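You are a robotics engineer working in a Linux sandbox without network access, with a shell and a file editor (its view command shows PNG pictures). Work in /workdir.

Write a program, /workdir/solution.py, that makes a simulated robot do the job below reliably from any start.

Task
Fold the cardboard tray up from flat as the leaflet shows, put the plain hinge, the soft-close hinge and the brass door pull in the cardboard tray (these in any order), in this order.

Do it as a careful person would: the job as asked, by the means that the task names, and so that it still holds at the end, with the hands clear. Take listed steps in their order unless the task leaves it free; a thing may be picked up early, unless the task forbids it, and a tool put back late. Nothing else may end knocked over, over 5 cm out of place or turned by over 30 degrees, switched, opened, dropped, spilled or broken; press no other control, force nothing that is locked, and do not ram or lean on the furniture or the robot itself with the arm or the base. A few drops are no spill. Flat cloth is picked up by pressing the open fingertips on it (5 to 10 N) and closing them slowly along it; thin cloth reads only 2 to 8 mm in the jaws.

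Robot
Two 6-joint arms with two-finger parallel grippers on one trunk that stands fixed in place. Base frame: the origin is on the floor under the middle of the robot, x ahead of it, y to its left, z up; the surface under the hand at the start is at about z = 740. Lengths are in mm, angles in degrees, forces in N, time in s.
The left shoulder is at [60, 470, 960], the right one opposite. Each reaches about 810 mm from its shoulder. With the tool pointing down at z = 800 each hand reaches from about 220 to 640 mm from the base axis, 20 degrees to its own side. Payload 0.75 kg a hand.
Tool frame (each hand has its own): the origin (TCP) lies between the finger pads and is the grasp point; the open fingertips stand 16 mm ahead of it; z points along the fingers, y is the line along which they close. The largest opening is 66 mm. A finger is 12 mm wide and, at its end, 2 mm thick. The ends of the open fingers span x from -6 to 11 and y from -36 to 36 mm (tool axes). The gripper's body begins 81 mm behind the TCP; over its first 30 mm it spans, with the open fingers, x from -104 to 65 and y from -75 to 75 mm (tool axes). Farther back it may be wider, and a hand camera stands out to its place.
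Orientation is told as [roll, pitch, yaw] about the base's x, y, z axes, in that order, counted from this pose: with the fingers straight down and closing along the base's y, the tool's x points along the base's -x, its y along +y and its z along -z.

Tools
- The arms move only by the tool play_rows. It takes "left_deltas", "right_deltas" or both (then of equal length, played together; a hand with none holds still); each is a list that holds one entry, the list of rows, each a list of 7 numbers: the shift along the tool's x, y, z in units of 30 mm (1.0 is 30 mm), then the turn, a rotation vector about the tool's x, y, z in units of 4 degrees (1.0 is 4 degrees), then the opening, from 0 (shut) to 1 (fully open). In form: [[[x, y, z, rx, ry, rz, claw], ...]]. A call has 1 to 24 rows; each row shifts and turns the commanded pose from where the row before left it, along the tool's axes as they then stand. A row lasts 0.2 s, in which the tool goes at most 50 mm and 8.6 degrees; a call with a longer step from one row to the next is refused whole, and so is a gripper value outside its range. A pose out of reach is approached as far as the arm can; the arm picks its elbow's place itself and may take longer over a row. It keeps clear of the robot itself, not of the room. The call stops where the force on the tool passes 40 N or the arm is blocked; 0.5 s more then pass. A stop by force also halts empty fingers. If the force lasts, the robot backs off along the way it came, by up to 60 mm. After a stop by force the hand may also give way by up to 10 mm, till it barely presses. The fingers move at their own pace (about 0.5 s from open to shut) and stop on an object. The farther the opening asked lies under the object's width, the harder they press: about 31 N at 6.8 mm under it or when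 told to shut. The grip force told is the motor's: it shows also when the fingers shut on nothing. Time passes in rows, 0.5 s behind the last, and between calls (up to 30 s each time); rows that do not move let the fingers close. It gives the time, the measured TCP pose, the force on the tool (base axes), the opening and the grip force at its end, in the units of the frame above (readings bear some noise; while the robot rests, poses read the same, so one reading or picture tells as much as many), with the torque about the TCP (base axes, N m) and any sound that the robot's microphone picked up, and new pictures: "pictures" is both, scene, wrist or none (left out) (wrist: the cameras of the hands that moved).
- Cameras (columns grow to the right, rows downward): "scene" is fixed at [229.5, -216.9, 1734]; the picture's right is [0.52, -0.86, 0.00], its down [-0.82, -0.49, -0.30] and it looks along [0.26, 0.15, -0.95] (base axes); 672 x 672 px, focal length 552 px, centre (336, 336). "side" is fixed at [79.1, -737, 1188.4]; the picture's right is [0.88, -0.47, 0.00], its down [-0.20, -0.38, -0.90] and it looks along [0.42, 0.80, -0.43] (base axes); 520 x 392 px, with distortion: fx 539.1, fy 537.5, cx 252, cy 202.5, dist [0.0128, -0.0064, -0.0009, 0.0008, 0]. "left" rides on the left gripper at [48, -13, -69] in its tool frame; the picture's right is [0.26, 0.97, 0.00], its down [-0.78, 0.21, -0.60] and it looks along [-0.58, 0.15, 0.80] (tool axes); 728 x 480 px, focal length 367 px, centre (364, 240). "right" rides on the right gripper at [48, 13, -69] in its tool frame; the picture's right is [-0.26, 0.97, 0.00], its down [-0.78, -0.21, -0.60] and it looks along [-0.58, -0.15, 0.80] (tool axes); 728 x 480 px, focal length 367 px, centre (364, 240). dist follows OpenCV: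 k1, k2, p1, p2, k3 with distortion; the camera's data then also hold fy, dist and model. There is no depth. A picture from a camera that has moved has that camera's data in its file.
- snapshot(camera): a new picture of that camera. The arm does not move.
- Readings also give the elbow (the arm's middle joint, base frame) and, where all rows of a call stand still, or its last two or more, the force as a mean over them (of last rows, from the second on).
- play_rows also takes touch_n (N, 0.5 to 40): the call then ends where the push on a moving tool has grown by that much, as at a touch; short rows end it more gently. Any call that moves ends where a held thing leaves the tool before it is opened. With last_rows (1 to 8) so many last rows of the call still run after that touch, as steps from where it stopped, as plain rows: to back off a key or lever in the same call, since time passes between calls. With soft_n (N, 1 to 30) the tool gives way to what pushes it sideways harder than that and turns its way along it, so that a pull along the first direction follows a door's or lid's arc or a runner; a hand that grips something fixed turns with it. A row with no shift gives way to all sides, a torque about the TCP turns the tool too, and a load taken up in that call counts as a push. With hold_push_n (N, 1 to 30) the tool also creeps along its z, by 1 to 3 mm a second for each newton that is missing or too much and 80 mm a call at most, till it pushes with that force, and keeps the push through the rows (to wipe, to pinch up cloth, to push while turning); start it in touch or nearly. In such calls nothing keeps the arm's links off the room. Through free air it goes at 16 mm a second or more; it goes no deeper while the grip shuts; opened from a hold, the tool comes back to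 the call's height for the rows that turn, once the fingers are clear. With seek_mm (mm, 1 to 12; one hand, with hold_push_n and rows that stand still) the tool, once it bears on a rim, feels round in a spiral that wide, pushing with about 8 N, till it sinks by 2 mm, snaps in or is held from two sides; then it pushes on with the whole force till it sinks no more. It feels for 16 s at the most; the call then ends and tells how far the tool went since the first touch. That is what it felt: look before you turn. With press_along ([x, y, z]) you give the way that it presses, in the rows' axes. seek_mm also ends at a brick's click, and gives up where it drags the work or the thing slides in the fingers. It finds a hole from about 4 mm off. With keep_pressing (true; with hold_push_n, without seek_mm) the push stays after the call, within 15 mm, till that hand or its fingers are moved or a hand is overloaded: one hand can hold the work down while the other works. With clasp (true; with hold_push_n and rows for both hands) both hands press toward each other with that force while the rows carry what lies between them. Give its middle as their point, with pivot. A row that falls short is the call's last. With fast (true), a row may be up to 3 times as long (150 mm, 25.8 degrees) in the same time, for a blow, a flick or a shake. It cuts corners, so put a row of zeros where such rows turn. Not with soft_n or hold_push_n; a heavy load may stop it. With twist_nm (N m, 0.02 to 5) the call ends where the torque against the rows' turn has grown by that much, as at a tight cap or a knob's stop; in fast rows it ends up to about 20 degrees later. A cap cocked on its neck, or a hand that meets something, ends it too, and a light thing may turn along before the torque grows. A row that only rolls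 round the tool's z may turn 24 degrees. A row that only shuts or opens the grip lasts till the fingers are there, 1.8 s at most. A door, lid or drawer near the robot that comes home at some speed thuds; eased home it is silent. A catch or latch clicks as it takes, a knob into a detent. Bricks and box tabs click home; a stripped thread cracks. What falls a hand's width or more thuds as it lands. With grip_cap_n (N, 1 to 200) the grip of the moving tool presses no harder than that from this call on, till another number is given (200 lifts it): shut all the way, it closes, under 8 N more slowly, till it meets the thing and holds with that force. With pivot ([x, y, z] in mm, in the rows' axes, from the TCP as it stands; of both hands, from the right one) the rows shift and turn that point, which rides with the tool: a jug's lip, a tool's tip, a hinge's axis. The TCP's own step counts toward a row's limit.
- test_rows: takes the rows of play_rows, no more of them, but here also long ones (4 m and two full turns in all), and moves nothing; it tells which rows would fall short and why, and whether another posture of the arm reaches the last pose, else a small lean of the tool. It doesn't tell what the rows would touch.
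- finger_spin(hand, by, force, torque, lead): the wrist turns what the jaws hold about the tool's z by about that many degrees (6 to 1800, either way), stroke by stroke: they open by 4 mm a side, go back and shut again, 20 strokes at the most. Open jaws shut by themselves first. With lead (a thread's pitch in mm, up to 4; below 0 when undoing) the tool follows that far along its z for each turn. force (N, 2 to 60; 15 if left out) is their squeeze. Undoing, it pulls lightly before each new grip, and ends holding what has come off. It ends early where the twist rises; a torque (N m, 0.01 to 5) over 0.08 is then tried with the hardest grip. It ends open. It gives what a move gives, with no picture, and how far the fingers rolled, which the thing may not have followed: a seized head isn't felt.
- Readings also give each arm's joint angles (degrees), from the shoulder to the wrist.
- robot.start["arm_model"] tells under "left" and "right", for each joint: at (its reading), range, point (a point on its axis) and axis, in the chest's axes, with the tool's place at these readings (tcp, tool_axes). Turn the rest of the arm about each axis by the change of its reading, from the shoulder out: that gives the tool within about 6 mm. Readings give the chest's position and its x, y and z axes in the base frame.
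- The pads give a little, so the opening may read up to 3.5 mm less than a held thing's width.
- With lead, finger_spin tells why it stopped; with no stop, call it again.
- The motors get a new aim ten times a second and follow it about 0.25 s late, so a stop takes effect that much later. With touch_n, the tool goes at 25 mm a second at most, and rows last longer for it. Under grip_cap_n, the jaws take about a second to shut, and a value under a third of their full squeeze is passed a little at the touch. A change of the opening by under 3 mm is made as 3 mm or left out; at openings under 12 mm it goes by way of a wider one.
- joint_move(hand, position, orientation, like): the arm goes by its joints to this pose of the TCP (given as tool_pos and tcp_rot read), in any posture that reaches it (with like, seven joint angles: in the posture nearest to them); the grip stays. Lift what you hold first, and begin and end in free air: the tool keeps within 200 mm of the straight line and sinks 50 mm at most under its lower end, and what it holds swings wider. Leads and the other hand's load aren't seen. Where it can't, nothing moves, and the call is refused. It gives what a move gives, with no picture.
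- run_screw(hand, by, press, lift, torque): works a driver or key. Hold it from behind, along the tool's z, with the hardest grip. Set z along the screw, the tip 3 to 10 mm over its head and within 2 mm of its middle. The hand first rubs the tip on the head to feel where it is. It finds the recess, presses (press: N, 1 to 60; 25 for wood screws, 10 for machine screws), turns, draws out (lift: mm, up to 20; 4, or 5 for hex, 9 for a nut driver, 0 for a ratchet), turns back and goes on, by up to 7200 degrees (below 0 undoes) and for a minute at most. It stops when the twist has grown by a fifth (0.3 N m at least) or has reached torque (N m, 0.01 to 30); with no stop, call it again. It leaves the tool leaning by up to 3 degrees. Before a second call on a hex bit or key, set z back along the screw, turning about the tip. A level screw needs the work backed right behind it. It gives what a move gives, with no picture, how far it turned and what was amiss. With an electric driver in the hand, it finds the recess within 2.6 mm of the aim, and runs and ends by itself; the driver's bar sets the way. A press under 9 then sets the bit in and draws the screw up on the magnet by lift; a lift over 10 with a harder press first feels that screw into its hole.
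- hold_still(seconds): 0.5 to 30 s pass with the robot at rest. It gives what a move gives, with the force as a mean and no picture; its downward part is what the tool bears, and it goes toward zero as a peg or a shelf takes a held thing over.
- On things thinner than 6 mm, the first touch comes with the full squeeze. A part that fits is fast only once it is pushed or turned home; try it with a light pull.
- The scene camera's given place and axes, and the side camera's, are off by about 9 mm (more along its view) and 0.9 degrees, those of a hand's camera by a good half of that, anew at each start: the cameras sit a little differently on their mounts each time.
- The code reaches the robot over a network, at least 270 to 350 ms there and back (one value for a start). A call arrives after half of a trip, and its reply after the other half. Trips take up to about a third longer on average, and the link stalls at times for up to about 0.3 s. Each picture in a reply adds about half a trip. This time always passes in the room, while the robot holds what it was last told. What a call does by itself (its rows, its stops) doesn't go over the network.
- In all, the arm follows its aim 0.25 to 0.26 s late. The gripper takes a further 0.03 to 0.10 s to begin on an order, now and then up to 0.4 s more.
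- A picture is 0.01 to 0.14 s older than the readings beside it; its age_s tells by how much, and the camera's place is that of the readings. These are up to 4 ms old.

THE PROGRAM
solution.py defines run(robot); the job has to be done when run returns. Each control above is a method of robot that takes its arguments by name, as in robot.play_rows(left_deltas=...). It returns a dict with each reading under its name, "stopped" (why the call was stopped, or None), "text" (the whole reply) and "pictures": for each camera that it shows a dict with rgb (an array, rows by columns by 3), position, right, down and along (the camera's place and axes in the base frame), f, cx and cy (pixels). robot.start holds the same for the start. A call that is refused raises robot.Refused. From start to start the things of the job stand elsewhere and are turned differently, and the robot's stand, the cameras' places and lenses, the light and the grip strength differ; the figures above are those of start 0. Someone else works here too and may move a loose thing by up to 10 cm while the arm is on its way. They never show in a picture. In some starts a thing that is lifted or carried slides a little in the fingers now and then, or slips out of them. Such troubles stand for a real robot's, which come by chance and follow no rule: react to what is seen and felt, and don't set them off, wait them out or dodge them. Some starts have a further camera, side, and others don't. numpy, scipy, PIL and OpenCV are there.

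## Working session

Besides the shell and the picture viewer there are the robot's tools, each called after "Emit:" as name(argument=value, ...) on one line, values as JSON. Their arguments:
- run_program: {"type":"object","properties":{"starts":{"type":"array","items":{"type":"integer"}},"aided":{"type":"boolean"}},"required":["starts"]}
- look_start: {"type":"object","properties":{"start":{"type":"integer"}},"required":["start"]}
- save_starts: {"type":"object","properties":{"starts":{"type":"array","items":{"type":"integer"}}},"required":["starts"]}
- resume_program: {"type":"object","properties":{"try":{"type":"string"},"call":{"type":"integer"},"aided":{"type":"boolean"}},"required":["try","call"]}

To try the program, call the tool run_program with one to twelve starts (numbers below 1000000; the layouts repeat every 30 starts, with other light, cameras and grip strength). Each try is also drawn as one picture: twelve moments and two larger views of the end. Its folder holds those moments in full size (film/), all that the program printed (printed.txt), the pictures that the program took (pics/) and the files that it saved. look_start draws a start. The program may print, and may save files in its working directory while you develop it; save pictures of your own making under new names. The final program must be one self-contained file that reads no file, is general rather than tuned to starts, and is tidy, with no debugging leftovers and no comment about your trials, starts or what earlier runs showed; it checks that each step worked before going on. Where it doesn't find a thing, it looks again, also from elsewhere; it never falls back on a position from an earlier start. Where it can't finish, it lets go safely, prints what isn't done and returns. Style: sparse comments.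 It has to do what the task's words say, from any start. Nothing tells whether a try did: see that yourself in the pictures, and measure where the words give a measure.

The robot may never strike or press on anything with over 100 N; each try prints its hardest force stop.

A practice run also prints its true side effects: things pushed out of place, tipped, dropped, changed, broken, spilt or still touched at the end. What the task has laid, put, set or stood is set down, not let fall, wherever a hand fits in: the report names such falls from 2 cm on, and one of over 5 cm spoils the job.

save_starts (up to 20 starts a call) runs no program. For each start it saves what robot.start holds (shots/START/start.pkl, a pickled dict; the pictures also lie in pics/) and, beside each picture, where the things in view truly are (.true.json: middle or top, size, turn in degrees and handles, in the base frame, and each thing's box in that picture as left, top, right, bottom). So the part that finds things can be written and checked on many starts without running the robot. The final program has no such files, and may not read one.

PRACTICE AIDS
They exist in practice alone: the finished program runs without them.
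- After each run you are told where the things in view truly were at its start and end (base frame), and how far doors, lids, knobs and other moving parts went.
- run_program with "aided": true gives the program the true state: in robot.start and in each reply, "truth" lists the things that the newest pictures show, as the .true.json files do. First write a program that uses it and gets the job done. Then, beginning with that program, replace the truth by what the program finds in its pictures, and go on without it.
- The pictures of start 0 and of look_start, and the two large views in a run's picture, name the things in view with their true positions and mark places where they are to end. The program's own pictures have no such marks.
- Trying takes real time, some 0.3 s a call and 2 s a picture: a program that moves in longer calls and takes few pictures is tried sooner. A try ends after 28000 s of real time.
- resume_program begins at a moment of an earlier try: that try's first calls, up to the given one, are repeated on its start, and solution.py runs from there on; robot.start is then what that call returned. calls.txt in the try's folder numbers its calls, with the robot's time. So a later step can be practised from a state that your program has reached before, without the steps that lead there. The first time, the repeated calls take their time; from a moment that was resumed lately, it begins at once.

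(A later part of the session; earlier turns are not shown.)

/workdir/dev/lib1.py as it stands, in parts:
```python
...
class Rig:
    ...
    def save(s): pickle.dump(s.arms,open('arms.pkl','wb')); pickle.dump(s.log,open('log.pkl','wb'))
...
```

```bash
cd /workdir; ls; ls dev runs; cat dev/kin.py; cat dev/lib1.py; cat solution.py
```

```text
dev
pics
runs
shots
solution.py
start0
dev:
__pycache__
a.png
b.png
cal1.py
cal2.py
fing.py
fric.py
fric2.py
fric3.py
fric4.py
fric5.py
fric6.py
geom.py
kin.py
lib0.py
lib1.py
m0.png
m1.png
m2.png
mont.py
stiff.py
t1.py
t2.py
t3.py
t4.py
truth.py
view.py

runs:
003_start18
004_start18
005_start1
005_start18
005_start8
006_start18
007_start18
008_start18
009_start18
010_start18
011_start18
012_start18
013_start18
014_start18
015_start1
015_start8
016_start1
017_start18
018_start18
019_start18
020_start18
021_start18
022_start18
import numpy as np
from scipy.spatial.transform import Rotation as Rot
R0=np.diag([-1.,1,-1])
def rv(v): return Rot.from_rotvec(np.radians(v)).as_matrix()
def logr(R): return np.degrees(Rot.from_matrix(R).as_rotvec())
def from_rpy(a): return Rot.from_euler('xyz',a,degrees=True).as_matrix()@R0
def Rx(a):
    c,s=np.cos(np.radians(a)),np.sin(np.radians(a)); return np.array([[1,0,0],[0,c,-s],[0,s,c]])
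def Ry(a):
    c,s=np.cos(np.radians(a)),np.sin(np.radians(a)); return np.array([[c,0,s],[0,1,0],[-s,0,c]])
def Rz(a):
    c,s=np.cos(np.radians(a)),np.sin(np.radians(a)); return np.array([[c,-s,0],[s,c,0],[0,0,1]])
SGN={'left':-1,'right':1}
LO=np.array([-175,-104,2,-175,-105,-175.]); HI=np.array([175,70,178,175,126,175.])
def shoulder(h): return np.array([60,-470.*SGN[h],960])
def fk(h,q,full=False):
    s=SGN[h]; A=Rz(s*q[0]); B=A@Ry(q[1]); e=shoulder(h)+B@[60,0,300]
    C=B@Ry(q[2]); w=e+C@[0,0,300]; D=C@Rz(s*q[3]); E=D@Ry(q[4]); R=E@Rz(s*q[5])
    p=w+R[:,2]*200
    if full: return p,R,[shoulder(h),shoulder(h),e,w,w,w],[s*A[:,2],A[:,1],B[:,1],s*C[:,2],D[:,1],s*E[:,2]]
    return p,R
def jac(h,q):
    p,R,P,Ax=fk(h,q,True)
    return np.array([np.r_[np.cross(a,p-o),a] for o,a in zip(P,Ax)]).T
L1=np.hypot(60,300); A1=np.degrees(np.arctan2(60,300))
def ik(h,p,R,near=None):
    s=SGN[h]; w=p-200*R[:,2]-shoulder(h)
    q0=s*np.degrees(np.arctan2(w[1],w[0])); r=np.hypot(w[0],w[1]); d=np.hypot(r,w[2])
    c=(d*d-L1*L1-300*300)/(2*L1*300)
    if abs(c)>1: return None
    b=np.arccos(c); a=np.arctan2(r,w[2])-np.arctan2(300*np.sin(b),L1+300*np.cos(b))
    q1=np.degrees(a)-A1; q2=np.degrees(b)+A1
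    M=(Rz(s*q0)@Ry(q1+q2)).T@R
    q4=np.degrees(np.arccos(np.clip(M[2,2],-1,1))); q3=s*np.degrees(np.arctan2(M[1,2],M[0,2])); q5=s*np.degrees(np.arctan2(M[2,1],-M[2,0]))
    q=np.array([q0,q1,q2,q3,q4,q5])
    if near is not None:
        alt=q+[0,0,0,180,-2*q4,180]
        q,alt=(near+(a-near+180)%360-180 for a in (q,alt))
        if np.abs(alt-near).sum()<np.abs(q-near).sum(): q=alt
    return q
def margin(q): return -99 if q is None else min((q-LO).min(),(HI-q).min())
if __name__=='__main__':
    import pickle
    for k in range(5):
        st=pickle.load(open(f'/workdir/shots/{k}/start.pkl','rb'))
        for h in SGN:
            q=np.array(st[h+'_joint angles'])[[0,1,3,4,5,6]]
            p,R=fk(h,q); P=np.array(st[h+'_tool_pos']); Q=from_rpy(st[h+'_tcp_rot'])
            print(h,np.round(p-P,1),np.round(logr(R@Q.T),2),np.round(ik(h,P,Q)-q,2))
import numpy as np, pickle
from kin import *
np.set_printoptions(precision=1,suppress=True,linewidth=200)
SIDES=('left','right'); OTHER={'left':'right','right':'left'}
UP=np.array([0,0,1.]); TABLE=740.
KP=np.array([43,265,227,12,60,10.4])
DEAD=np.array([0.13,0.66,0.45,0.17,0.24,0.2])
OFFS={1:{'left':[1.54,.12,.04,-3.68,-1.23,-.55],'right':[-.15,-.72,.83,1.66,-1.58,1.09]},
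 18:{'left':[.92,-.22,.24,-1.37,-1.15,1.47],'right':[-.08,-.14,-.03,.65,-.16,.73]},
 8:{'left':[-.05,-.6,.73,1.12,-1.51,-.47],'right':[.29,-.15,.03,-.18,-.27,.46]}}
def unit(v): v=np.array(v,float); return v/np.linalg.norm(v)
def sind(a): return np.sin(np.radians(a))
def cosd(a): return np.cos(np.radians(a))
def tand(a): return np.tan(np.radians(a))
def tool(z,y,x):
    """z along the fingers, closing along +-y, camera on the side of x"""
    z=unit(z); y=unit(y-z*(z@y))
    if np.cross(y,z)@x<0: y=-y
    return np.column_stack([np.cross(y,z),y,z])
def tip(side=0,gap=66): return np.array([3.8,side*gap/2,16.4])
class Halt(Exception): pass
class Arm:
    def __init__(s,h,rep):
        s.h=h; s.offset=np.zeros(6); s.bias=np.array([0,-.2,0,0,0,0.]); s.sense=np.zeros(6)
        s.update(rep); s.cmd=s.read; s.goal=s.qr.copy(); s.gap=min(66,rep[h+'_finger_gap']); s.way=[]; s.force=np.zeros(3)
    def update(s,rep):
        s.read=(np.array(rep[s.h+'_tool_pos'],float),from_rpy(rep[s.h+'_tcp_rot']))
        q=np.array(rep[s.h+'_joint angles'])[[0,1,3,4,5,6]]; s.qr=ik(s.h,*s.read,q); s.F=np.array(rep[s.h+'_ft_force']); s.width=rep[s.h+'_finger_gap']
    def pose(s): return fk(s.h,s.qr+s.offset)
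    def point(s,at): p,R=s.pose(); return p+R@at
    def planned(s,at=np.zeros(3)):
        p,R=fk(s.h,s.goal+s.offset); return p+R@at,R
    def solve(s,p,R,at,near=None):
        q=ik(s.h,p-R@at,R,None if near is None else near+s.offset)
        if margin(q)<0.3: raise Halt(f'{s.h} cannot reach {p} {q}')
        return q-s.offset
    def add(s,q,gap=None,force=(0,0,0),at=np.zeros(3),press=False):
        s.force=np.array(force,float); J=jac(s.h,q); R=fk(s.h,q)[1]
        load=np.degrees((J[:3].T@s.force+J[3:].T@np.cross(R@at,s.force))/1000/KP)
        s.sense=np.clip(s.sense+(q-s.goal)/.15,-1,1)
        if press: s.sense=s.sense*0
        if gap is not None: s.gap=gap
        s.goal=q; c=q+DEAD*s.sense+s.bias+load
        if margin(c)<0.1: raise Halt(f'{s.h} at limit {c}')
        s.way.append((*fk(s.h,c),s.gap/66)); return s
    def to(s,p,R=None,at=np.zeros(3),gap=None,force=(0,0,0),step=30,n=1,press=False):
        p0,R0=s.planned(at); R=R0 if R is None else R; w=logr(R0.T@R); f0=s.force; force=np.array(force,float)
        n=int(np.ceil(max(n,np.linalg.norm(p-p0)/step,np.linalg.norm(w)/6,np.linalg.norm(force-f0)/3)))
        for k in np.arange(1,n+1)/n: s.add(s.solve(p0+(p-p0)*k,R0@rv(w*k),at,s.goal),gap,f0+(force-f0)*k,at,press)
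        return s
    def by(s,d,**kw): return s.to(s.planned()[0]+d,**kw)
    def swing(s,p,R,at=np.zeros(3),gap=None):
        q0=s.goal; q1=s.solve(p,R,at)
        for n in range(1,200):
            w=[fk(s.h,q0+(q1-q0)*k/n) for k in range(n+1)]
            if all(np.linalg.norm(a[0]-c[0])<32 and np.linalg.norm(logr(a[1].T@c[1]))<7 for a,c in zip(w,w[1:])): break
        for k in range(1,n+1): s.add(q0+(q1-q0)*k/n,gap)
        return s
    def rows(s):
        p,R=s.cmd; out=[]
        for q,Q,g in s.way:
            d,w=R.T@(q-p),logr(R.T@Q); n=int(np.ceil(max(1e-6,np.linalg.norm(d)/48,np.linalg.norm(w)/8.3)))
            for k in range(n): out.append([*(rv(w*k/n).T@d/n/30),*(w/n/4),g])
            p,R=q,Q
        s.cmd=p,R; s.way=[]
        return [[float(x) for x in r] for r in out]
class Rig:
    def __init__(s,robot):
        s.r=robot; s.last=robot.start; s.n=0; s.arms={h:Arm(h,robot.start) for h in SIDES}; s.T={}; s.note(robot.start); s.log=[]
        s.left,s.right=s.arms['left'],s.arms['right']
    def note(s,rep): s.T.update({t['name']:t for t in rep.get('truth',[])})
    def go(s,learn=True,**kw):
        rows={h:a.rows() for h,a in s.arms.items() if a.way}; n=max(map(len,rows.values()))
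        for r in rows.values(): r+=[[0,0,0,0,0,0,r[-1][6]]]*(n-len(r))
        for i in range(0,n,24):
            k=dict(kw)
            if i+24<n: k.pop('pictures',None)
            s.last=s.r.play_rows(**{h+'_deltas':[r[i:i+24]] for h,r in rows.items()},**k); s.n+=1; s.note(s.last)
            for a in s.arms.values(): a.update(s.last)
            s.log.append({h:dict(cmd=a.cmd,qr=a.qr,F=a.F,T=s.last[h+'_ft_torque'],sense=a.sense.copy(),force=a.force,goal=a.goal) for h,a in s.arms.items()})
            for l in s.last['text'].split('\n'):
                if any(w in l for w in ('reach','sound','heard','short','click')): print('  >',l[:200])
            if s.last['stopped']:
                print('STOP',s.last['stopped'][:90])
                for a in s.arms.values(): a.cmd=a.read; a.goal=a.qr.copy(); a.force=np.zeros(3); a.sense*=0
                return False
        for h in rows:
            a=s.arms[h]
            if learn and not a.force.any(): a.bias+=np.clip(a.goal-a.qr,-1,1)*np.abs(a.sense)*0.7
        return True
    def snap(s,c):
        r=s.r.snapshot(camera=c); s.note(r); s.n+=1; return r['pictures'][c]
    def ang(s):
        T=s.T; t=T.get('cardboard tray',{})
        return f"tray {t.get('centre')} {t.get('yaw')} "+' '.join(''.join(w[0] for w in n.split()[2:])+f"={t['now']:.1f}" for n,t in sorted(T.items()) if 'now' in t and n.startswith('cardboard') and abs(t['now'])>0.25)
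    def frame(s):
        t=s.T['cardboard tray']; return np.array([t['centre'][0],t['centre'][1],TABLE]),Rz((t['yaw']%180)-90)
    def save(s): pickle.dump(s.arms,open('arms.pkl','wb')); pickle.dump(s.log,open('log.pkl','wb'))
    def load(s,run):
        import glob; s.arms=pickle.load(open(glob.glob(f'/workdir/runs/{run}*')[0]+'/arms.pkl','rb')); s.left,s.right=s.arms['left'],s.arms['right']
import sys,os; sys.path.insert(0,'/workdir/dev')
from lib1 import *
def run(robot):
    b=Rig(robot); b.load('021'); b.snap('scene')
    c,F=b.frame(); X,Y=F[:,0],F[:,1]; W=lambda x,y,z: c+F@[x,y,z]
    s=-1; a=b.right; o=b.left; e=-1; n=X*s; y=-60
    RH=tool(-UP-e*-Y*tand(30),Y,-X); H=W(-s*25,70,1.7)
    o.swing(H+UP*75,RH,tip(),gap=0); b.go(); o.to(H+UP*10,at=tip()); b.go()
    o.to(H,at=tip(),force=-UP*14,press=True); b.go(); print('holder',F.T@(o.point(tip())-c),o.F)
    RW=tool(-UP-n*tand(35),X,Y*e); at=tip(np.sign(RW[:,1]@n))
    def rep(tag,cam='right'):
        if cam: b.snap(cam)
        print(tag,F.T@(a.point(at)-c),F.T@(a.planned(at)[0]-c),'dq',(a.goal-a.qr)[:3]*10,'lever',jac(a.h,a.qr)[:3,0]@F,F.T@a.F,b.ang()[4:])
    a.swing(W(s*133,y,45),RW,at,gap=66); b.go()
    a.to(W(s*133,y,10),at=at); b.go()
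    a.to(W(s*133,y,1),at=at); b.go(learn=False); rep('land')
    a.to(W(s*118,y,1),at=at,step=4); b.go(learn=False); rep('under')
    def arc(t,r): return W(s*70.9,y,1)+r*(n*cosd(t)+UP*sind(t))
    for t0 in range(5,160,15):
        for t in (t0,t0+5,t0+10): a.to(arc(t,42),at=at)
        b.go(learn=False); rep(f'arc {t}')
    for t in range(150,59,-15): a.to(arc(t,42),at=at)
    b.go(); rep('free')
    for t in range(60,81,5): a.to(arc(t,42),at=at)
    b.go(learn=False); rep('air')
    b.save()
```

```bash
cd /workdir; cat dev/cal1.py; cat dev/cal2.py; cat dev/fing.py; cat dev/truth.py; cat dev/view.py; cat dev/t4.py
```

```text
import pickle,glob,sys,numpy as np,cv2
from kin import *
from PIL import Image
np.set_printoptions(precision=1,suppress=True,linewidth=200)
Q=[(123.5,0),(123.5,103.4),(121.5,104.5),(119,147.5),(106,170.3),(77.5,170.3),(73,166.5),(73,159),(69.5,159),(66.5,213.6),(53,213.6),(51,215.3),(24,215.3),(22,213.6),(0,213.6)]
def model(Q=Q):
    P=[];N=[];I=[]
    for sx in (1,-1):
        for sy in (1,-1):
            segs=[(k,a,b) for k,(a,b) in enumerate(zip(Q,Q[1:])) if np.hypot(a[0]-b[0],a[1]-b[1])>9]
            segs+=[(20,(23,99.6),(52,99.6)),(21,(52,102.8),(23,102.8))]
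            for k,a,b in segs:
                a,b=np.array(a,float),np.array(b,float); L=np.linalg.norm(b-a); d=(b-a)/L; n=np.array([d[1],-d[0]])
                if k>=20: n=-n
                m=max(2,int(L/5))
                for t in np.linspace(2,L-2,m):
                    p=a+d*t; P.append([p[0]*sx,p[1]*sy,1.7]); N.append([n[0]*sx,n[1]*sy,0]); I.append(k)
    return np.array(P),np.array(N),np.array(I)
def proj(P,C,R,p):
    c=(P-C)@R; return np.c_[p['cx']+p['f']*c[:,0]/c[:,2],p['cy']+p['f']*c[:,1]/c[:,2]],c[:,2]
def fit(p,c,F,mask,dbg=None):
    P,N,I=model(); P=c+P@F.T; N=N@F.T
    rgb=cv2.GaussianBlur(p['rgb'].astype('f4'),(0,0),0.8)
    card=np.clip(((rgb[...,0]-rgb[...,2])/(rgb.sum(2)+30)-0.06)/0.06,0,1)
    red=np.log(rgb[...,0]+25)
    C0=p['position']; R0_=np.column_stack([p['right'],p['down'],p['along']]); x=np.zeros(6)
    pose=lambda x:(C0+x[:3],rv(x[3:])@R0_)
    for w in (50,40,30,20,12,8,5,4,3):
        C,R=pose(x); u,z=proj(P,C,R,p); n=proj(P+N*0.5,C,R,p)[0]-u; t=proj(P+np.cross(N,[0,0,1])*0.5,C,R,p)[0]-u
        t/=np.linalg.norm(t,axis=1)[:,None]; n-=t*(n*t).sum(1)[:,None]; sc=np.linalg.norm(n,axis=1)*2; n/=np.linalg.norm(n,axis=1)[:,None]
        s=np.arange(-w-3,w+3.01,0.5); G=(u[:,None]+n[:,None]*s[None,:,None]).astype('f4')
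        g=lambda im,bv=0:cv2.remap(im,G[...,0],G[...,1],cv2.INTER_LINEAR,borderValue=bv)
        r,k,m=g(red),g(card),g(mask,1)
        score=(r[:,4:-8]-r[:,8:-4])*k[:,:-12]*(np.maximum(m[:,:-12],m[:,12:])<0.01)*np.where(I[:,None]<20,1-k[:,12:],1)
        j=score.argmax(1); best=score.max(1); ok=(z>30)&(best>0.12)&(j>0)&(j<score.shape[1]-1)&((I<20)|(w<10))
        j=np.clip(j,1,score.shape[1]-2); ii=np.arange(len(j)); a,b_,c_=score[ii,j-1],score[ii,j],score[ii,j+1]
        d=s[j+6]+0.25*(a-c_)/np.minimum(a-2*b_+c_,-1e-6)
        if ok.sum()<15: return None
        tgt=u+n*d[:,None]
        for it in range(4):
            res=lambda x:((proj(P[ok],*pose(x),p)[0]-tgt[ok])*n[ok]).sum(1)
            e=res(x); J=np.column_stack([(res(x+np.eye(6)[i]*1e-3)-e)/1e-3 for i in range(6)])
            W=1/(1+(e/(w/4))**2)/(max(w/5,1))**2; Pr=np.diag(1/np.array([12,12,12,4,4,4.])**2)
            H=J.T@(J*W[:,None])+Pr; x=x-np.linalg.solve(H,J.T@(W*e)+Pr@x)
    if dbg is not None:
        im=p['rgb'].copy(); im[mask>0]//=2
        for a,o,zz in zip(proj(P,*pose(x),p)[0],ok,z):
            if zz>30: cv2.circle(im,(int(a[0]),int(a[1])),2,(0,255,0) if o else (255,0,0),-1)
        dbg.append(im)
    return x,ok.sum(),np.median(np.abs(e)),I[ok],-e/sc[ok],np.sqrt(np.diag(np.linalg.inv(H)))
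if __name__=='__main__':
    out=[];dbg=[];E={}
    for d in sorted(glob.glob('/workdir/runs/005*')):
        L=[e for e in pickle.load(open(d+'/log.pkl','rb')) if e['kw'].get('pictures')]
        t=[t for e in L for t in e['rep']['truth'] if t['name']=='cardboard tray'][0]
        c=np.array([*t['centre'][:2],740.]); F=Rz(t['yaw']%180-90)
        for h in ('left','right'):
            st=np.array([e['rep']['pictures'][h]['rgb'].max(2) for e in L]); mask=(np.percentile(st,90,axis=0)<95).astype('u1')
            mask=cv2.dilate(cv2.morphologyEx(mask,cv2.MORPH_OPEN,np.ones((5,5),'u1')),np.ones((7,7),'u1')).astype('f4')
            np.save(f'/tmp/mask_{d[-2:]}_{h}.npy',mask)
            X=[]
            for e in L:
                r=e['rep']; p=r['pictures'][h]; f=fit(p,c,F,mask,dbg)
                if f and f[1]>60 and f[2]<0.8:
                    X.append(f[0]); out.append(dict(run=d,h=h,x=f[0],sd=f[5],q=np.array(r[h+'_joint angles'])[[0,1,3,4,5,6]],p=np.array(r[h+'_tool_pos']),R=from_rpy(r[h+'_tcp_rot']),C=p['position'],RC=np.column_stack([p['right'],p['down'],p['along']])))
                    for i,v in zip(f[3],f[4]): E.setdefault(i,[]).append(v)
            X=np.array(X); print(d[-8:],h,len(X),'mean',X.mean(0),'sd',X.std(0))
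    print({int(k):round(float(np.median(v)),2) for k,v in sorted(E.items())})
    pickle.dump(out,open('/tmp/cal.pkl','wb'))
    Image.fromarray(np.vstack([np.hstack([cv2.resize(dbg[(i*3+j)*15],(480,316)) for j in range(3)]) for i in range(3)])).save('a.png')
import pickle,numpy as np
from kin import *
np.set_printoptions(precision=1,suppress=True,linewidth=200)
D=pickle.load(open('/tmp/cal.pkl','rb'))
import collections
G=collections.defaultdict(list)
for d in D: G[d['run'][-7:],d['h']].append(d)
for k,L in G.items():
    h=k[1]
    E=[]
    for d in L:
        dR=rv(d['x'][3:]); tip=d['p']+d['R']@[0,0,16]
        e=d['C']+d['x'][:3]+dR@(tip-d['C'])-tip
        E.append(np.r_[e,d['x'][3:],d['R'].T@e,d['R'].T@d['x'][3:]])
    E=np.array(E); print(k,len(L)); print('  mean',E.mean(0)); print('  sd  ',E.std(0))
    # joint offsets + mount + blank pose
    A=[];b=[]
    for d,e in zip(L,E):
        J=jac(h,d['q']); R=d['R']; tip=d['p']+R@[0,0,16]
        Jt=np.vstack([(J[:3]+np.cross(J[3:].T,R@[0,0,16]).T)*np.pi/180,J[3:]])
        M=np.zeros((6,6)); M[:3,:3]=R; M[3:,3:]=R
        B=np.zeros((6,3)); B[0,0]=B[1,1]=1; B[:3,2]=np.cross([0,0,1],tip-[440,0,740])*np.pi/180; B[5,2]=1
        W=np.diag([1,1,1,4,4,4.])
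        A.append(W@np.hstack([Jt,M,B])); b.append(W@e[:6])
    A=np.vstack(A); b=np.concatenate(b); pr=np.diag(1/np.array([3]*6+[4]*3+[1]*3+[.4,.4,.4]))
    x=np.linalg.lstsq(np.vstack([A,pr]),np.r_[b,np.zeros(15)],rcond=None)[0]
    print('  joints',x[:6],'mount',x[6:12],'blank',x[12:],'res',(b-A@x).reshape(-1,6).std(0)/[1,1,1,4,4,4])
import pickle,glob,numpy as np,cv2
from kin import *
from scipy.optimize import least_squares
np.set_printoptions(precision=2,suppress=True,linewidth=200)
MOUNT={h:(np.array([47.8,12.7*s,-69.8]),np.array([[-0.2559*s,0.9667,0],[-0.7756,-0.2053*s,-0.5968],[-0.577,-0.1527*s,0.8023]]).T) for h,s in SGN.items()}
CAL=pickle.load(open('/tmp/cal.pkl','rb'))
CORN={('t1','left'):((225,147),(465,205)),('t1','right'):((235,193),(473,132)),('18','left'):((247,135),(506,200)),('18','right'):((223,197),(480,133)),('t8','left'):((177,102),(461,175)),('t8','right'):((226,194),(505,125))}
def pts(g,s):
    xa,xb,t,z,a1,b1,a2,b2=g
    A=np.array([xa,s*(33+t),z]); Ai=np.array([xa,s*33,z]); B=np.array([xb,s*33,z])
    k=np.arange(2,32,2.)[:,None]
    P=np.vstack([A+k*[a1,s*b1,-1],Ai+(B-Ai)*np.linspace(.2,.8,7)[:,None],B+k*[a2,s*b2,-1]])
    T=np.vstack([np.tile([-a1,-s*b1,1],(15,1)),np.tile([-1,0,0],(7,1)),np.tile([a2,s*b2,-1],(15,1))])
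    return P,T*s
def pr(P,h,v):
    u=(P-MOUNT[h][0]-v[:3])@(rv(v[3:6])@MOUNT[h][1]); return [364,240]+366.7*u[:,:2]/u[:,2:]
g=np.array([8,-4,2,16,.25,.4,-.25,0]); S=[]; V=[]
for d in sorted(glob.glob('/workdir/runs/005*')):
    for h in ('left','right'):
        im=cv2.GaussianBlur(np.load(f'/tmp/comp_{d[-2:]}_{h}.npy'),(0,0),0.8)
        v=least_squares(lambda v:(pr(np.array([[8,-33,16],[8,33,16]]),h,np.r_[v,0,0,0])-CORN[d[-2:],h]).ravel(),np.zeros(3)).x
        S.append((d,h,im,[dict(a,q=ik(h,a['p'],a['R'],a['q'])) for a in CAL if a['run']==d and a['h']==h][::2])); V.append(np.r_[v,np.zeros(9)])
x=np.r_[g,np.ravel(V),np.zeros(9)]
def allp(g): return [np.vstack(a) for a in zip(pts(g,-1),pts(g,1))]
def res(x,show=False):
    g=x[:8]; out=[(g-g0)/[3,3,1,1,.2,.2,.2,.03]]; P,_=allp(g)
    for k,(d,h,im,cal) in enumerate(S):
        v=x[8+k*12:20+k*12]; bl=x[80+k//2*3:83+k//2*3]
        C=MOUNT[h][0]+v[:3]; RC=rv(v[3:6])@MOUNT[h][1]
        t,n,ok=TG[k]; e=((pr(P,h,v)-t)*n).sum(1)[ok]; out.append(e); E=[]; Z=Rz(bl[2])
        for a in cal:
            p,R=fk(h,a['q']+v[6:]); Ct=a['C']+a['x'][:3]; Rt=a.setdefault('Rt',None)
            if Rt is None: Rt=a['Rt']=rv(a['x'][3:])@a['RC']
            Ct=Z@(Ct-[440,0,0])+[440+bl[0],bl[1],0]; M=R@RC@(Z@Rt).T
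            E.append(np.r_[p+R@C-Ct,4*28.65*np.array([M[2,1]-M[1,2],M[0,2]-M[2,0],M[1,0]-M[0,1]])])
        out+=E; out.append(v/([4]*3+[.6]*3+[2]*6)); out.append(bl/.5)
        if show: print(d[-7:],h,'mount',v[:6],'joints',v[6:],ok.sum(),'px %.2f'%np.median(abs(e)),'res',np.std(E,0)/[1,1,1,4,4,4])
    return np.concatenate(out)
g0=g.copy()
for w in (25,10,4):
    TG=[]; P,T=allp(x[:8])
    for k,(d,h,im,cal) in enumerate(S):
        v=x[8+k*12:20+k*12]; u=pr(P,h,v); t=pr(P+T*.1,h,v)-u; n=np.c_[-t[:,1],t[:,0]]; n/=np.linalg.norm(n,axis=1)[:,None]
        s=np.arange(-w,w+.1,.25); G=(u[:,None]+n[:,None]*s[None,:,None]).astype('f4')
        a=cv2.remap(im,G[...,0],G[...,1],cv2.INTER_LINEAR,borderMode=cv2.BORDER_REPLICATE); dd=a[:,6:]-a[:,:-6]
        if k==0: print('sign',dd.sum())
        dd*=np.sign(dd.sum()); j=dd.argmax(1); TG.append((u+n*s[j+3][:,None],n,dd.max(1)>25))
    x=least_squares(res,x,loss='soft_l1',f_scale=1.5,max_nfev=8).x
res(x,True); print(x[:8]); print(x[80:])
import json,glob,numpy as np
def load(s):
    T={}
    for f in sorted(glob.glob(f'/workdir/shots/{s}/pics/*.true.json')):
        for t in json.load(open(f))['things']:
            T.setdefault(t['name'],t)
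    return T
if __name__=='__main__':
    import pickle
    for s in range(30):
        T=load(s)
        st=pickle.load(open(f'/workdir/shots/{s}/start.pkl','rb'))
        print(s, list(st['pictures']), st['left_tool_pos'], st['right_tool_pos'], st['chest position'])
        for n,t in T.items():
            if 'size' in t: print('   ',n,t.get('centre',t.get('top')),t['size'],t['yaw'],t.get('tilt'),t.get('foot_top_z'))
import sys,glob,os,numpy as np,cv2
from PIL import Image
def last(): return sorted(glob.glob('/workdir/runs/*'))[-1]
def grid(files,cols=3,w=600,out='/workdir/dev/a.png',crop=None):
    ims=[]
    for f in files:
        im=np.array(Image.open(f).convert('RGB'))
        if crop: im=im[crop[1]:crop[3],crop[0]:crop[2]]
        h=int(w*0.72); k=min(w/im.shape[1],h/im.shape[0])
        im=cv2.resize(im,None,fx=k,fy=k,interpolation=cv2.INTER_AREA if k<1 else cv2.INTER_CUBIC)
        c=np.zeros((h,w,3),'u1'); c[:im.shape[0],:im.shape[1]]=im[:h,:w]
        cv2.putText(c,os.path.basename(f)[:-4],(4,16),0,0.55,(255,255,0),1); ims.append(c)
    while len(ims)%cols: ims.append(ims[0]*0)
    Image.fromarray(np.vstack([np.hstack(ims[i:i+cols]) for i in range(0,len(ims),cols)])).save(out)
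if __name__=='__main__':
    d=last() if sys.argv[1]=='-' else glob.glob('/workdir/runs/'+sys.argv[1]+'*')[0]
    cols,w=int(sys.argv[2]),int(sys.argv[3])
    fs=[]
    for pat in sys.argv[4:]: fs+=sorted(glob.glob(d+'/pics/'+pat+'.png')) or sorted(glob.glob(d+'/'+pat+'.png'))
    print(d,[os.path.basename(f) for f in fs]); grid(fs,cols,w)
import glob,sys,numpy as np,cv2
from PIL import Image
fs=sorted(glob.glob(sys.argv[1]))[int(sys.argv[2]):]; x0,y0,x1,y1=map(int,sys.argv[3:7]); k=float(sys.argv[7])
ims=[cv2.resize((255*(np.array(Image.open(f).convert('RGB'))[y0:y1,x0:x1]/255.)**0.6).astype('u1'),None,fx=k,fy=k,interpolation=cv2.INTER_CUBIC) for f in fs]
c=max(1,1500//ims[0].shape[1])
while len(ims)%c: ims.append(ims[0]*0)
Image.fromarray(np.vstack([np.hstack(ims[i:i+c]) for i in range(0,len(ims),c)])).save('/workdir/dev/a.png')
```

View /workdir/start0/pics/000_scene.png

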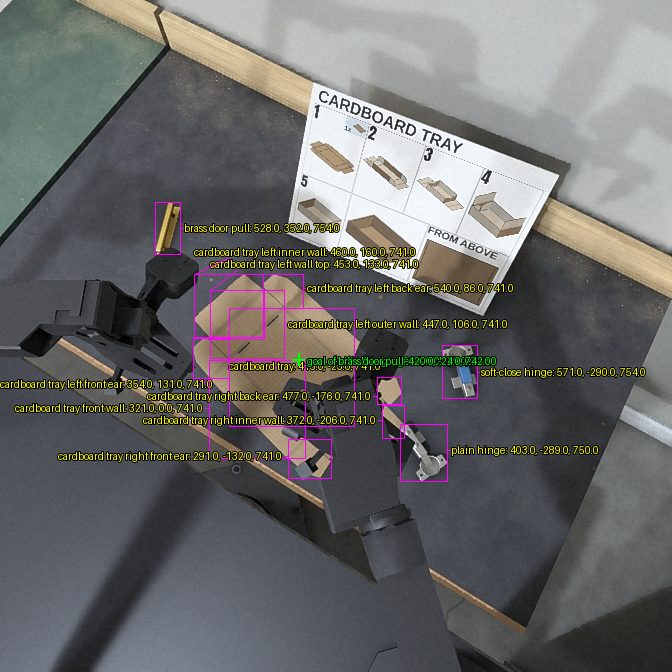

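```bash
cd /workdir; cat runs/022_start18/printed.txt | cut -c1-260; ls runs/022_start18/pics runs/022_start18/film runs/022_start18; cat runs/022_start18/calls.txt | tail -5
```

```text
holder [23.2 74.1  2.5] [-4.7  3.2 21.2]
land [-133.4  -61.4    2. ] [-133.  -60.    1.] dq [-0.7  2.  -1.9] lever [-339.5  342.2    0. ] [-2.3 -3.2  4. ]  [450.0, -6.0, 741.0] -82.0 fw=5.8
under [-117.6  -60.7    1.4] [-118.  -60.    1.] dq [ 0.5  0.6 -0.4] lever [-340.5  358.     0. ] [-7.7 -8.3  6.7]  [451.0, -6.0, 741.0] -81.0 fw=6.9
arc 15 [-114.   -59.6    8.4] [-111.5  -60.    11.9] dq [-3.3 -5.   1.7] lever [-341.5  361.8    0. ] [-0.3  4.5 -6.6]  [451.0, -6.0, 741.0] -81.0 fw=16.9
arc 30 [-110.3  -61.6   15.8] [-107.3  -60.    22. ] dq [-2.5 -6.5 -2.6] lever [-339.6  365.5    0. ] [-1.1  0.7 -8.6]  [453.0, -6.0, 741.0] -81.0 fw=24.6
arc 45 [-105.2  -62.4   22.6] [-100.6  -60.    30.7] dq [-3.5 -7.7 -4.5] lever [-339.   370.7    0. ] [-3.3 -1.2 -7.4]  [453.0, -6.0, 741.0] -80.0 fw=33.1
arc 60 [-96.9 -61.6  30.7] [-91.9 -60.   37.4] dq [-4.4 -5.2 -5.8] lever [-339.7  378.9    0. ] [-4.  -0.6 -6.3]  [454.0, -6.0, 741.0] -80.0 fw=45.9
arc 75 [-86.1 -60.9  38. ] [-81.8 -60.   41.6] dq [-4.8 -1.3 -6.4] lever [-340.3  389.5    0. ] [-9.2 -7.   2.5]  [454.0, -6.0, 741.0] -80.0 fw=60.8
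arc 90 [-76.1 -59.6  40.4] [-70.9 -60.   43. ] dq [-5.7  0.  -6.1] lever [-341.3  399.6    0. ] [-9.9 -7.7  2.2]  [454.0, -6.0, 741.0] -80.0 fw=74.4
arc 105 [-62.1 -58.8  41.4] [-60.  -60.   41.6] dq [-3.4 -0.3  0.3] lever [-342.   413.5    0. ] [-9.5 -7.3  2.8]  [454.0, -6.0, 741.0] -80.0 fw=93.9
arc 120 [-54.  -57.5  37.2] [-49.9 -60.   37.4] dq [-5.3  1.7 -3.6] lever [-343.2  421.6    0. ] [-9.4 -7.   3.4]  [454.0, -6.0, 741.0] -80.0 fw=107.4
arc 135 [-43.  -57.1  31.9] [-41.2 -60.   30.7] dq [-3.4  1.5 -0.4] lever [-343.4  432.4    0. ] [-7.8 -6.   4.6]  [455.0, -6.0, 741.0] -80.0 fw=125.5
arc 150 [-34.3 -56.6  24.6] [-34.5 -60.   22. ] dq [-3.5 -0.2  5.6] lever [-344.5  441.     0. ] [-10.6  -8.2   8.1]  [455.0, -6.0, 741.0] -80.0 fw=143.2 lfe=-10.0 rfe=-10.0
arc 165 [-29.8 -56.5  19.4] [-30.3 -60.   11.9] dq [-4.2  6.6  2.1] lever [-344.7  445.2    0. ] [-13.5  -8.8  14.5]  [456.0, -5.0, 741.0] -79.0 fw=153.9 lfe=-38.8 rfe=-38.8
free [-89.7 -63.7  34.8] [-91.9 -60.   37.4] dq [ 4.8 -2.7 -0.7] lever [-337.   386.1    0. ] [ 5.9  8.3 -3.7]  [456.0, -5.0, 741.0] -79.0 fw=83.5 lfe=-22.6 rfe=-22.6
air [-77.9 -60.2  45.4] [-78.2 -60.   42.4] dq [-0.2  3.6 -0.1] lever [-340.4  397.6    0. ] [-5.2 -7.6  2.1]  [456.0, -5.0, 741.0] -79.0 fw=83.5 lfe=-22.6 rfe=-22.6
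runs/022_start18:
arms.pkl
calls.txt
film
film.png
log.pkl
pics
printed.txt
solution.py

runs/022_start18/film:
00_0s.png
01_16s.png
02_21s.png
03_33s.png
04_38s.png
05_56s.png
06_59s.png
07_70s.png
08_76s.png
09_88s.png
10_93s.png
11_101s.png

runs/022_start18/pics:
048_scene.json
048_scene.png
057_right.json
057_right.png
059_right.json
059_right.png
062_right.json
062_right.png
064_right.json
064_right.png
066_right.json
066_right.png
069_right.json
069_right.png
071_right.json
071_right.png
073_right.json
073_right.png
076_right.json
076_right.png
078_right.json
078_right.png
080_right.json
080_right.png
083_right.json
083_right.png
085_right.json
085_right.png
087_right.json
087_right.png
090_right.json
090_right.png
70 95.8 s snapshot
71 98.2 s play_rows
72 98.5 s snapshot
73 100.5 s play_rows
74 100.8 s snapshot
```

```bash
cd /workdir; python3 dev/view.py 022 3 520 '078*' '083*' '085*' '087*' 'film/09*' 'film/11*'; python3 -c "
from PIL import Image
im=Image.open('start0/pics/000_scene.png').crop((280,70,570,330)).resize((1160,1040),Image.LANCZOS); im.save('dev/b.png')"
```

```text
/workdir/runs/022_start18 ['078_right.png', '083_right.png', '085_right.png', '087_right.png', '09_88s.png', '11_101s.png']
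```

View /workdir/dev/a.png

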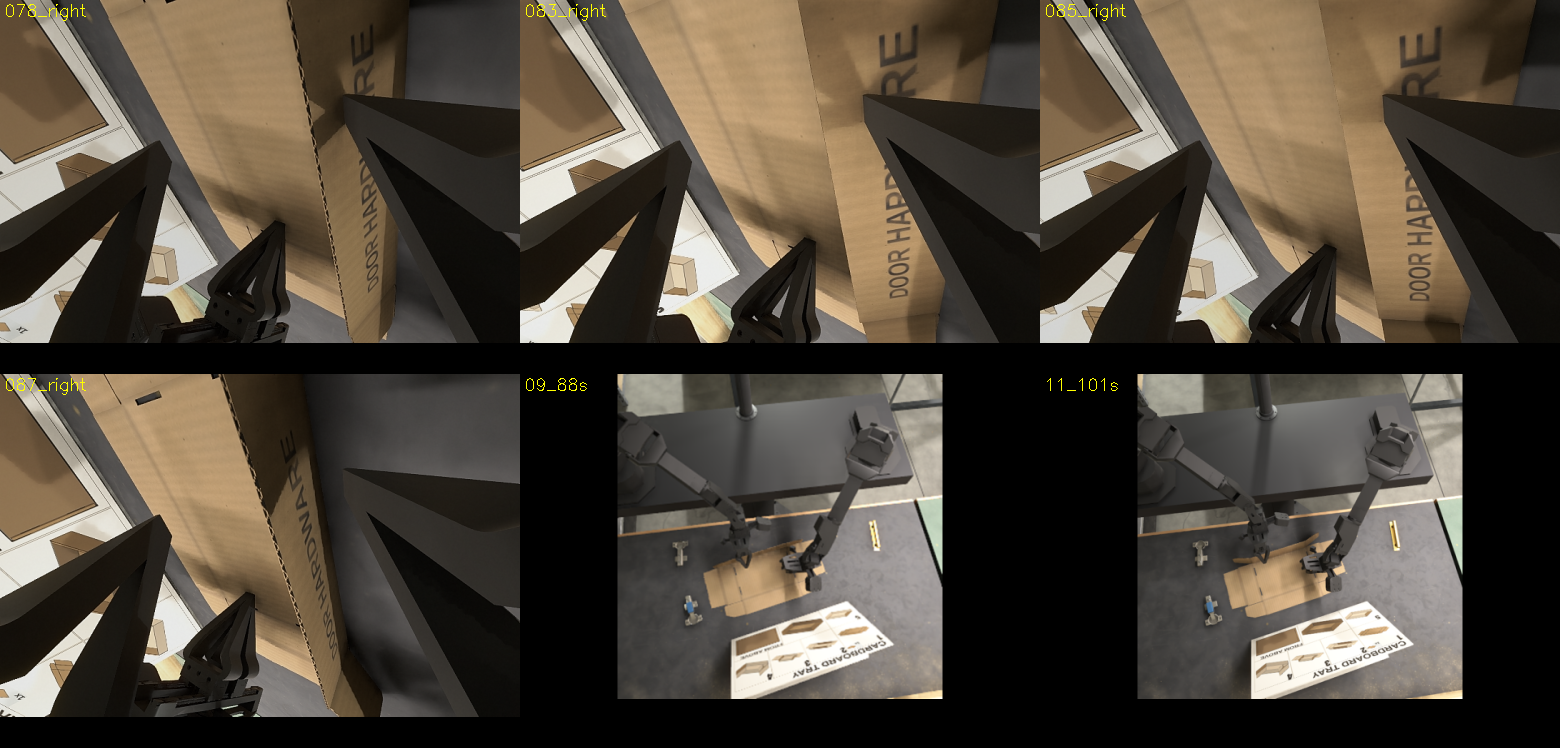

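```bash
cd /workdir; cat runs/021_start18/solution.py; cat runs/021_start18/printed.txt | cut -c1-220; for r in 013 014 016 017 018; do echo == $r; grep -n "tand(" runs/${r}_*/solution.py | cut -c1-170; done
```

```text
import sys,os; sys.path.insert(0,'/workdir/dev')
from lib1 import *
def run(robot):
    b=Rig(robot); k=int(os.getcwd().split('start')[-1])
    for h in SIDES: b.arms[h].offset=np.array(OFFS[k][h])
    def squeeze(a,s,y,beta,cap,down):
        b.snap('side'); c,F=b.frame(); X,Y=F[:,0],F[:,1]; W=lambda x,y,z: c+F@[x,y,z]; n=X*s; e=np.sign(y)
        def rep(tag,cam=a.h):
            if cam: b.snap(cam)
            print(tag,F.T@(a.point(tip(-sd,a.width))-c),F.T@(a.point(tip(sd,a.width))-c),F.T@a.F,F.T@b.last[a.h+'_ft_torque']*10,a.width,b.last[a.h+'_finger_force'],b.ang()[4:])
        R=tool(-UP-n*tand(1.5)-e*Y*tand(beta),X,Y*e); sd=np.sign(R[:,1]@n); z=5*sind(beta)
        a.swing(W(s*96,y,60),R,tip(),gap=66); b.go()
        a.to(W(s*96,y,10),at=tip()); b.go()
        a.to(W(s*96,y,z+.8),at=tip()); b.go(learn=False)
        a.to(W(s*96,y,z+.8),at=tip(),force=-UP*down,press=True); b.go(); rep('land')
        a.to(W(s*96,y,z+.8),at=tip(),force=-UP*down,press=True,gap=40,n=6); b.go(grip_cap_n=cap); rep('shut')
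        at=tip(-sd,a.width); P=a.point(at)
        for t in (4,8,12,16,20,28,36):
            a.to(P,rv(np.cross(n,UP)*t)@R,at=at,force=-UP*down,n=2,press=True); b.go(); rep(f'turn {t}')
            if a.width<45: break
        a.to(P,at=at,gap=66,n=3); a.by(UP*70); b.go(grip_cap_n=200); rep('free')
        a.by([0,e*100,30]); b.go()
    squeeze(b.right,-1,-80,8,15,20)
    squeeze(b.left,1,80,12,10,20)
    b.save()
land [-63.9 -80.4   2.6] [-129.8  -80.3    1. ] [-7.3 -4.  21.2] [ 0.5 -3.  -2. ] 65.9 0.0  [445.0, -5.0, 741.0] -80.0 
shut [-68.9 -80.6   2.5] [-123.7  -81.1    1. ] [-4.9 -4.2 24.7] [ 0.5 -2.6 -0.7] 54.8 13.4  [441.0, -5.0, 741.0] -80.0 lfe=0.3 low=0.3
turn 4 [-69.  -80.4   2.7] [-123.7  -81.     4.9] [-4.6 -2.3 20.9] [-0.3 -8.2  0.7] 54.8 13.4  [441.0, -6.0, 741.0] -80.0 fw=4.3 lfe=0.3 low=0.3
turn 8 [-69.2 -80.7   2.9] [-123.3  -81.2    8.3] [-4.1 -2.2 20.2] [ 0.4 -8.1 -0.5] 54.4 13.3  [441.0, -6.0, 741.0] -80.0 fw=7.8 lfe=0.3 low=0.3
turn 12 [-69.2 -80.6   2.9] [-122.8  -81.2   12. ] [-5.9 -2.5 21.7] [-0.8 -8.2 -0.5] 54.4 12.7  [441.0, -6.0, 741.0] -80.0 fw=12.2 lfe=0.3 low=0.3
turn 16 [-69.6 -80.7   3.1] [-121.7  -81.4   15.6] [-9.6 -4.1 23.9] [-0.  -7.6 -1. ] 53.6 15.6  [441.0, -6.0, 741.0] -80.0 fw=15.9 lfe=0.3 low=0.3
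turn 20 [-69.6 -80.6   3. ] [-120.8  -81.3   18.9] [-10.   -3.2  23.9] [-1.1 -7.7 -1.1] 53.6 14.4  [441.0, -6.0, 741.0] -80.0 fw=19.8 lfe=0.3 low=0.3
turn 28 [-71.6 -81.8   3.6] [-107.1  -82.8   19.4] [-7.2  1.2 20.9] [ 0.5 -5.4  0.6] 38.9 0.1  [439.0, -7.0, 741.0] -79.0 fw=5.6 low=0.3
free [-64.2 -82.4  65.1] [-122.9  -81.6   94.9] [ 1.9  0.6 -3.3] [ 1.2 -1.1 -0.8] 65.9 0.1  [450.0, -5.0, 741.0] -82.0 fw=5.7
land [63.  81.6  3. ] [128.9  80.9   2.7] [-10.9   9.   25. ] [-0.6  6.6  1. ] 65.9 0.1  [450.0, -6.0, 741.0] -82.0 fw=5.7
shut [63.6 81.4  3.2] [123.5  80.3   2.6] [-7.4  6.1 27.3] [1.6 8.  0.1] 59.9 8.9  [450.0, -6.0, 741.0] -82.0 fw=5.7
turn 4 [64.6 80.9  3.1] [112.1  78.4   6.7] [-2.8 -0.6 28.6] [1.2 7.8 0.2] 47.7 3.4  [452.0, -6.0, 741.0] -82.0 fw=5.7 row=0.5
turn 8 [66.4 80.1  2.9] [107.4  77.7   8.2] [ 0.2 -2.7 26.4] [ 3.1  8.1 -0.4] 41.4 2.3  [453.0, -6.0, 741.0] -82.0 fw=5.7 row=0.4
free [58.5 80.7 67.1] [124.1  80.3  74. ] [ 0.3 -0.8 -5. ] [-1.4 -0.7  0.1] 65.9 0.0  [450.0, -6.0, 741.0] -81.0 fw=5.7
== 013
== 014
== 016
10:        RH=tool(-UP-e*-Y*tand(25),Y,-X); RW=tool(-UP-n*tand(15)-e*Y*tand(0 if s<0 else 25),X,Y*e)
== 017
8:    RH=tool(-UP-e*-Y*tand(25),Y,-X); H=W(-s*25,-e*70,1.7)
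13:        RW=tool(-UP-n*tand(al),X,Y*e); at=tip(np.sign(RW[:,1]@n))
== 018
8:    RH=tool(-UP-e*-Y*tand(30),Y,-X); H=W(-s*45,10,1.7)
13:        RW=tool(-UP-n*tand(al),X,Y*e); at=tip(np.sign(RW[:,1]@n))
```

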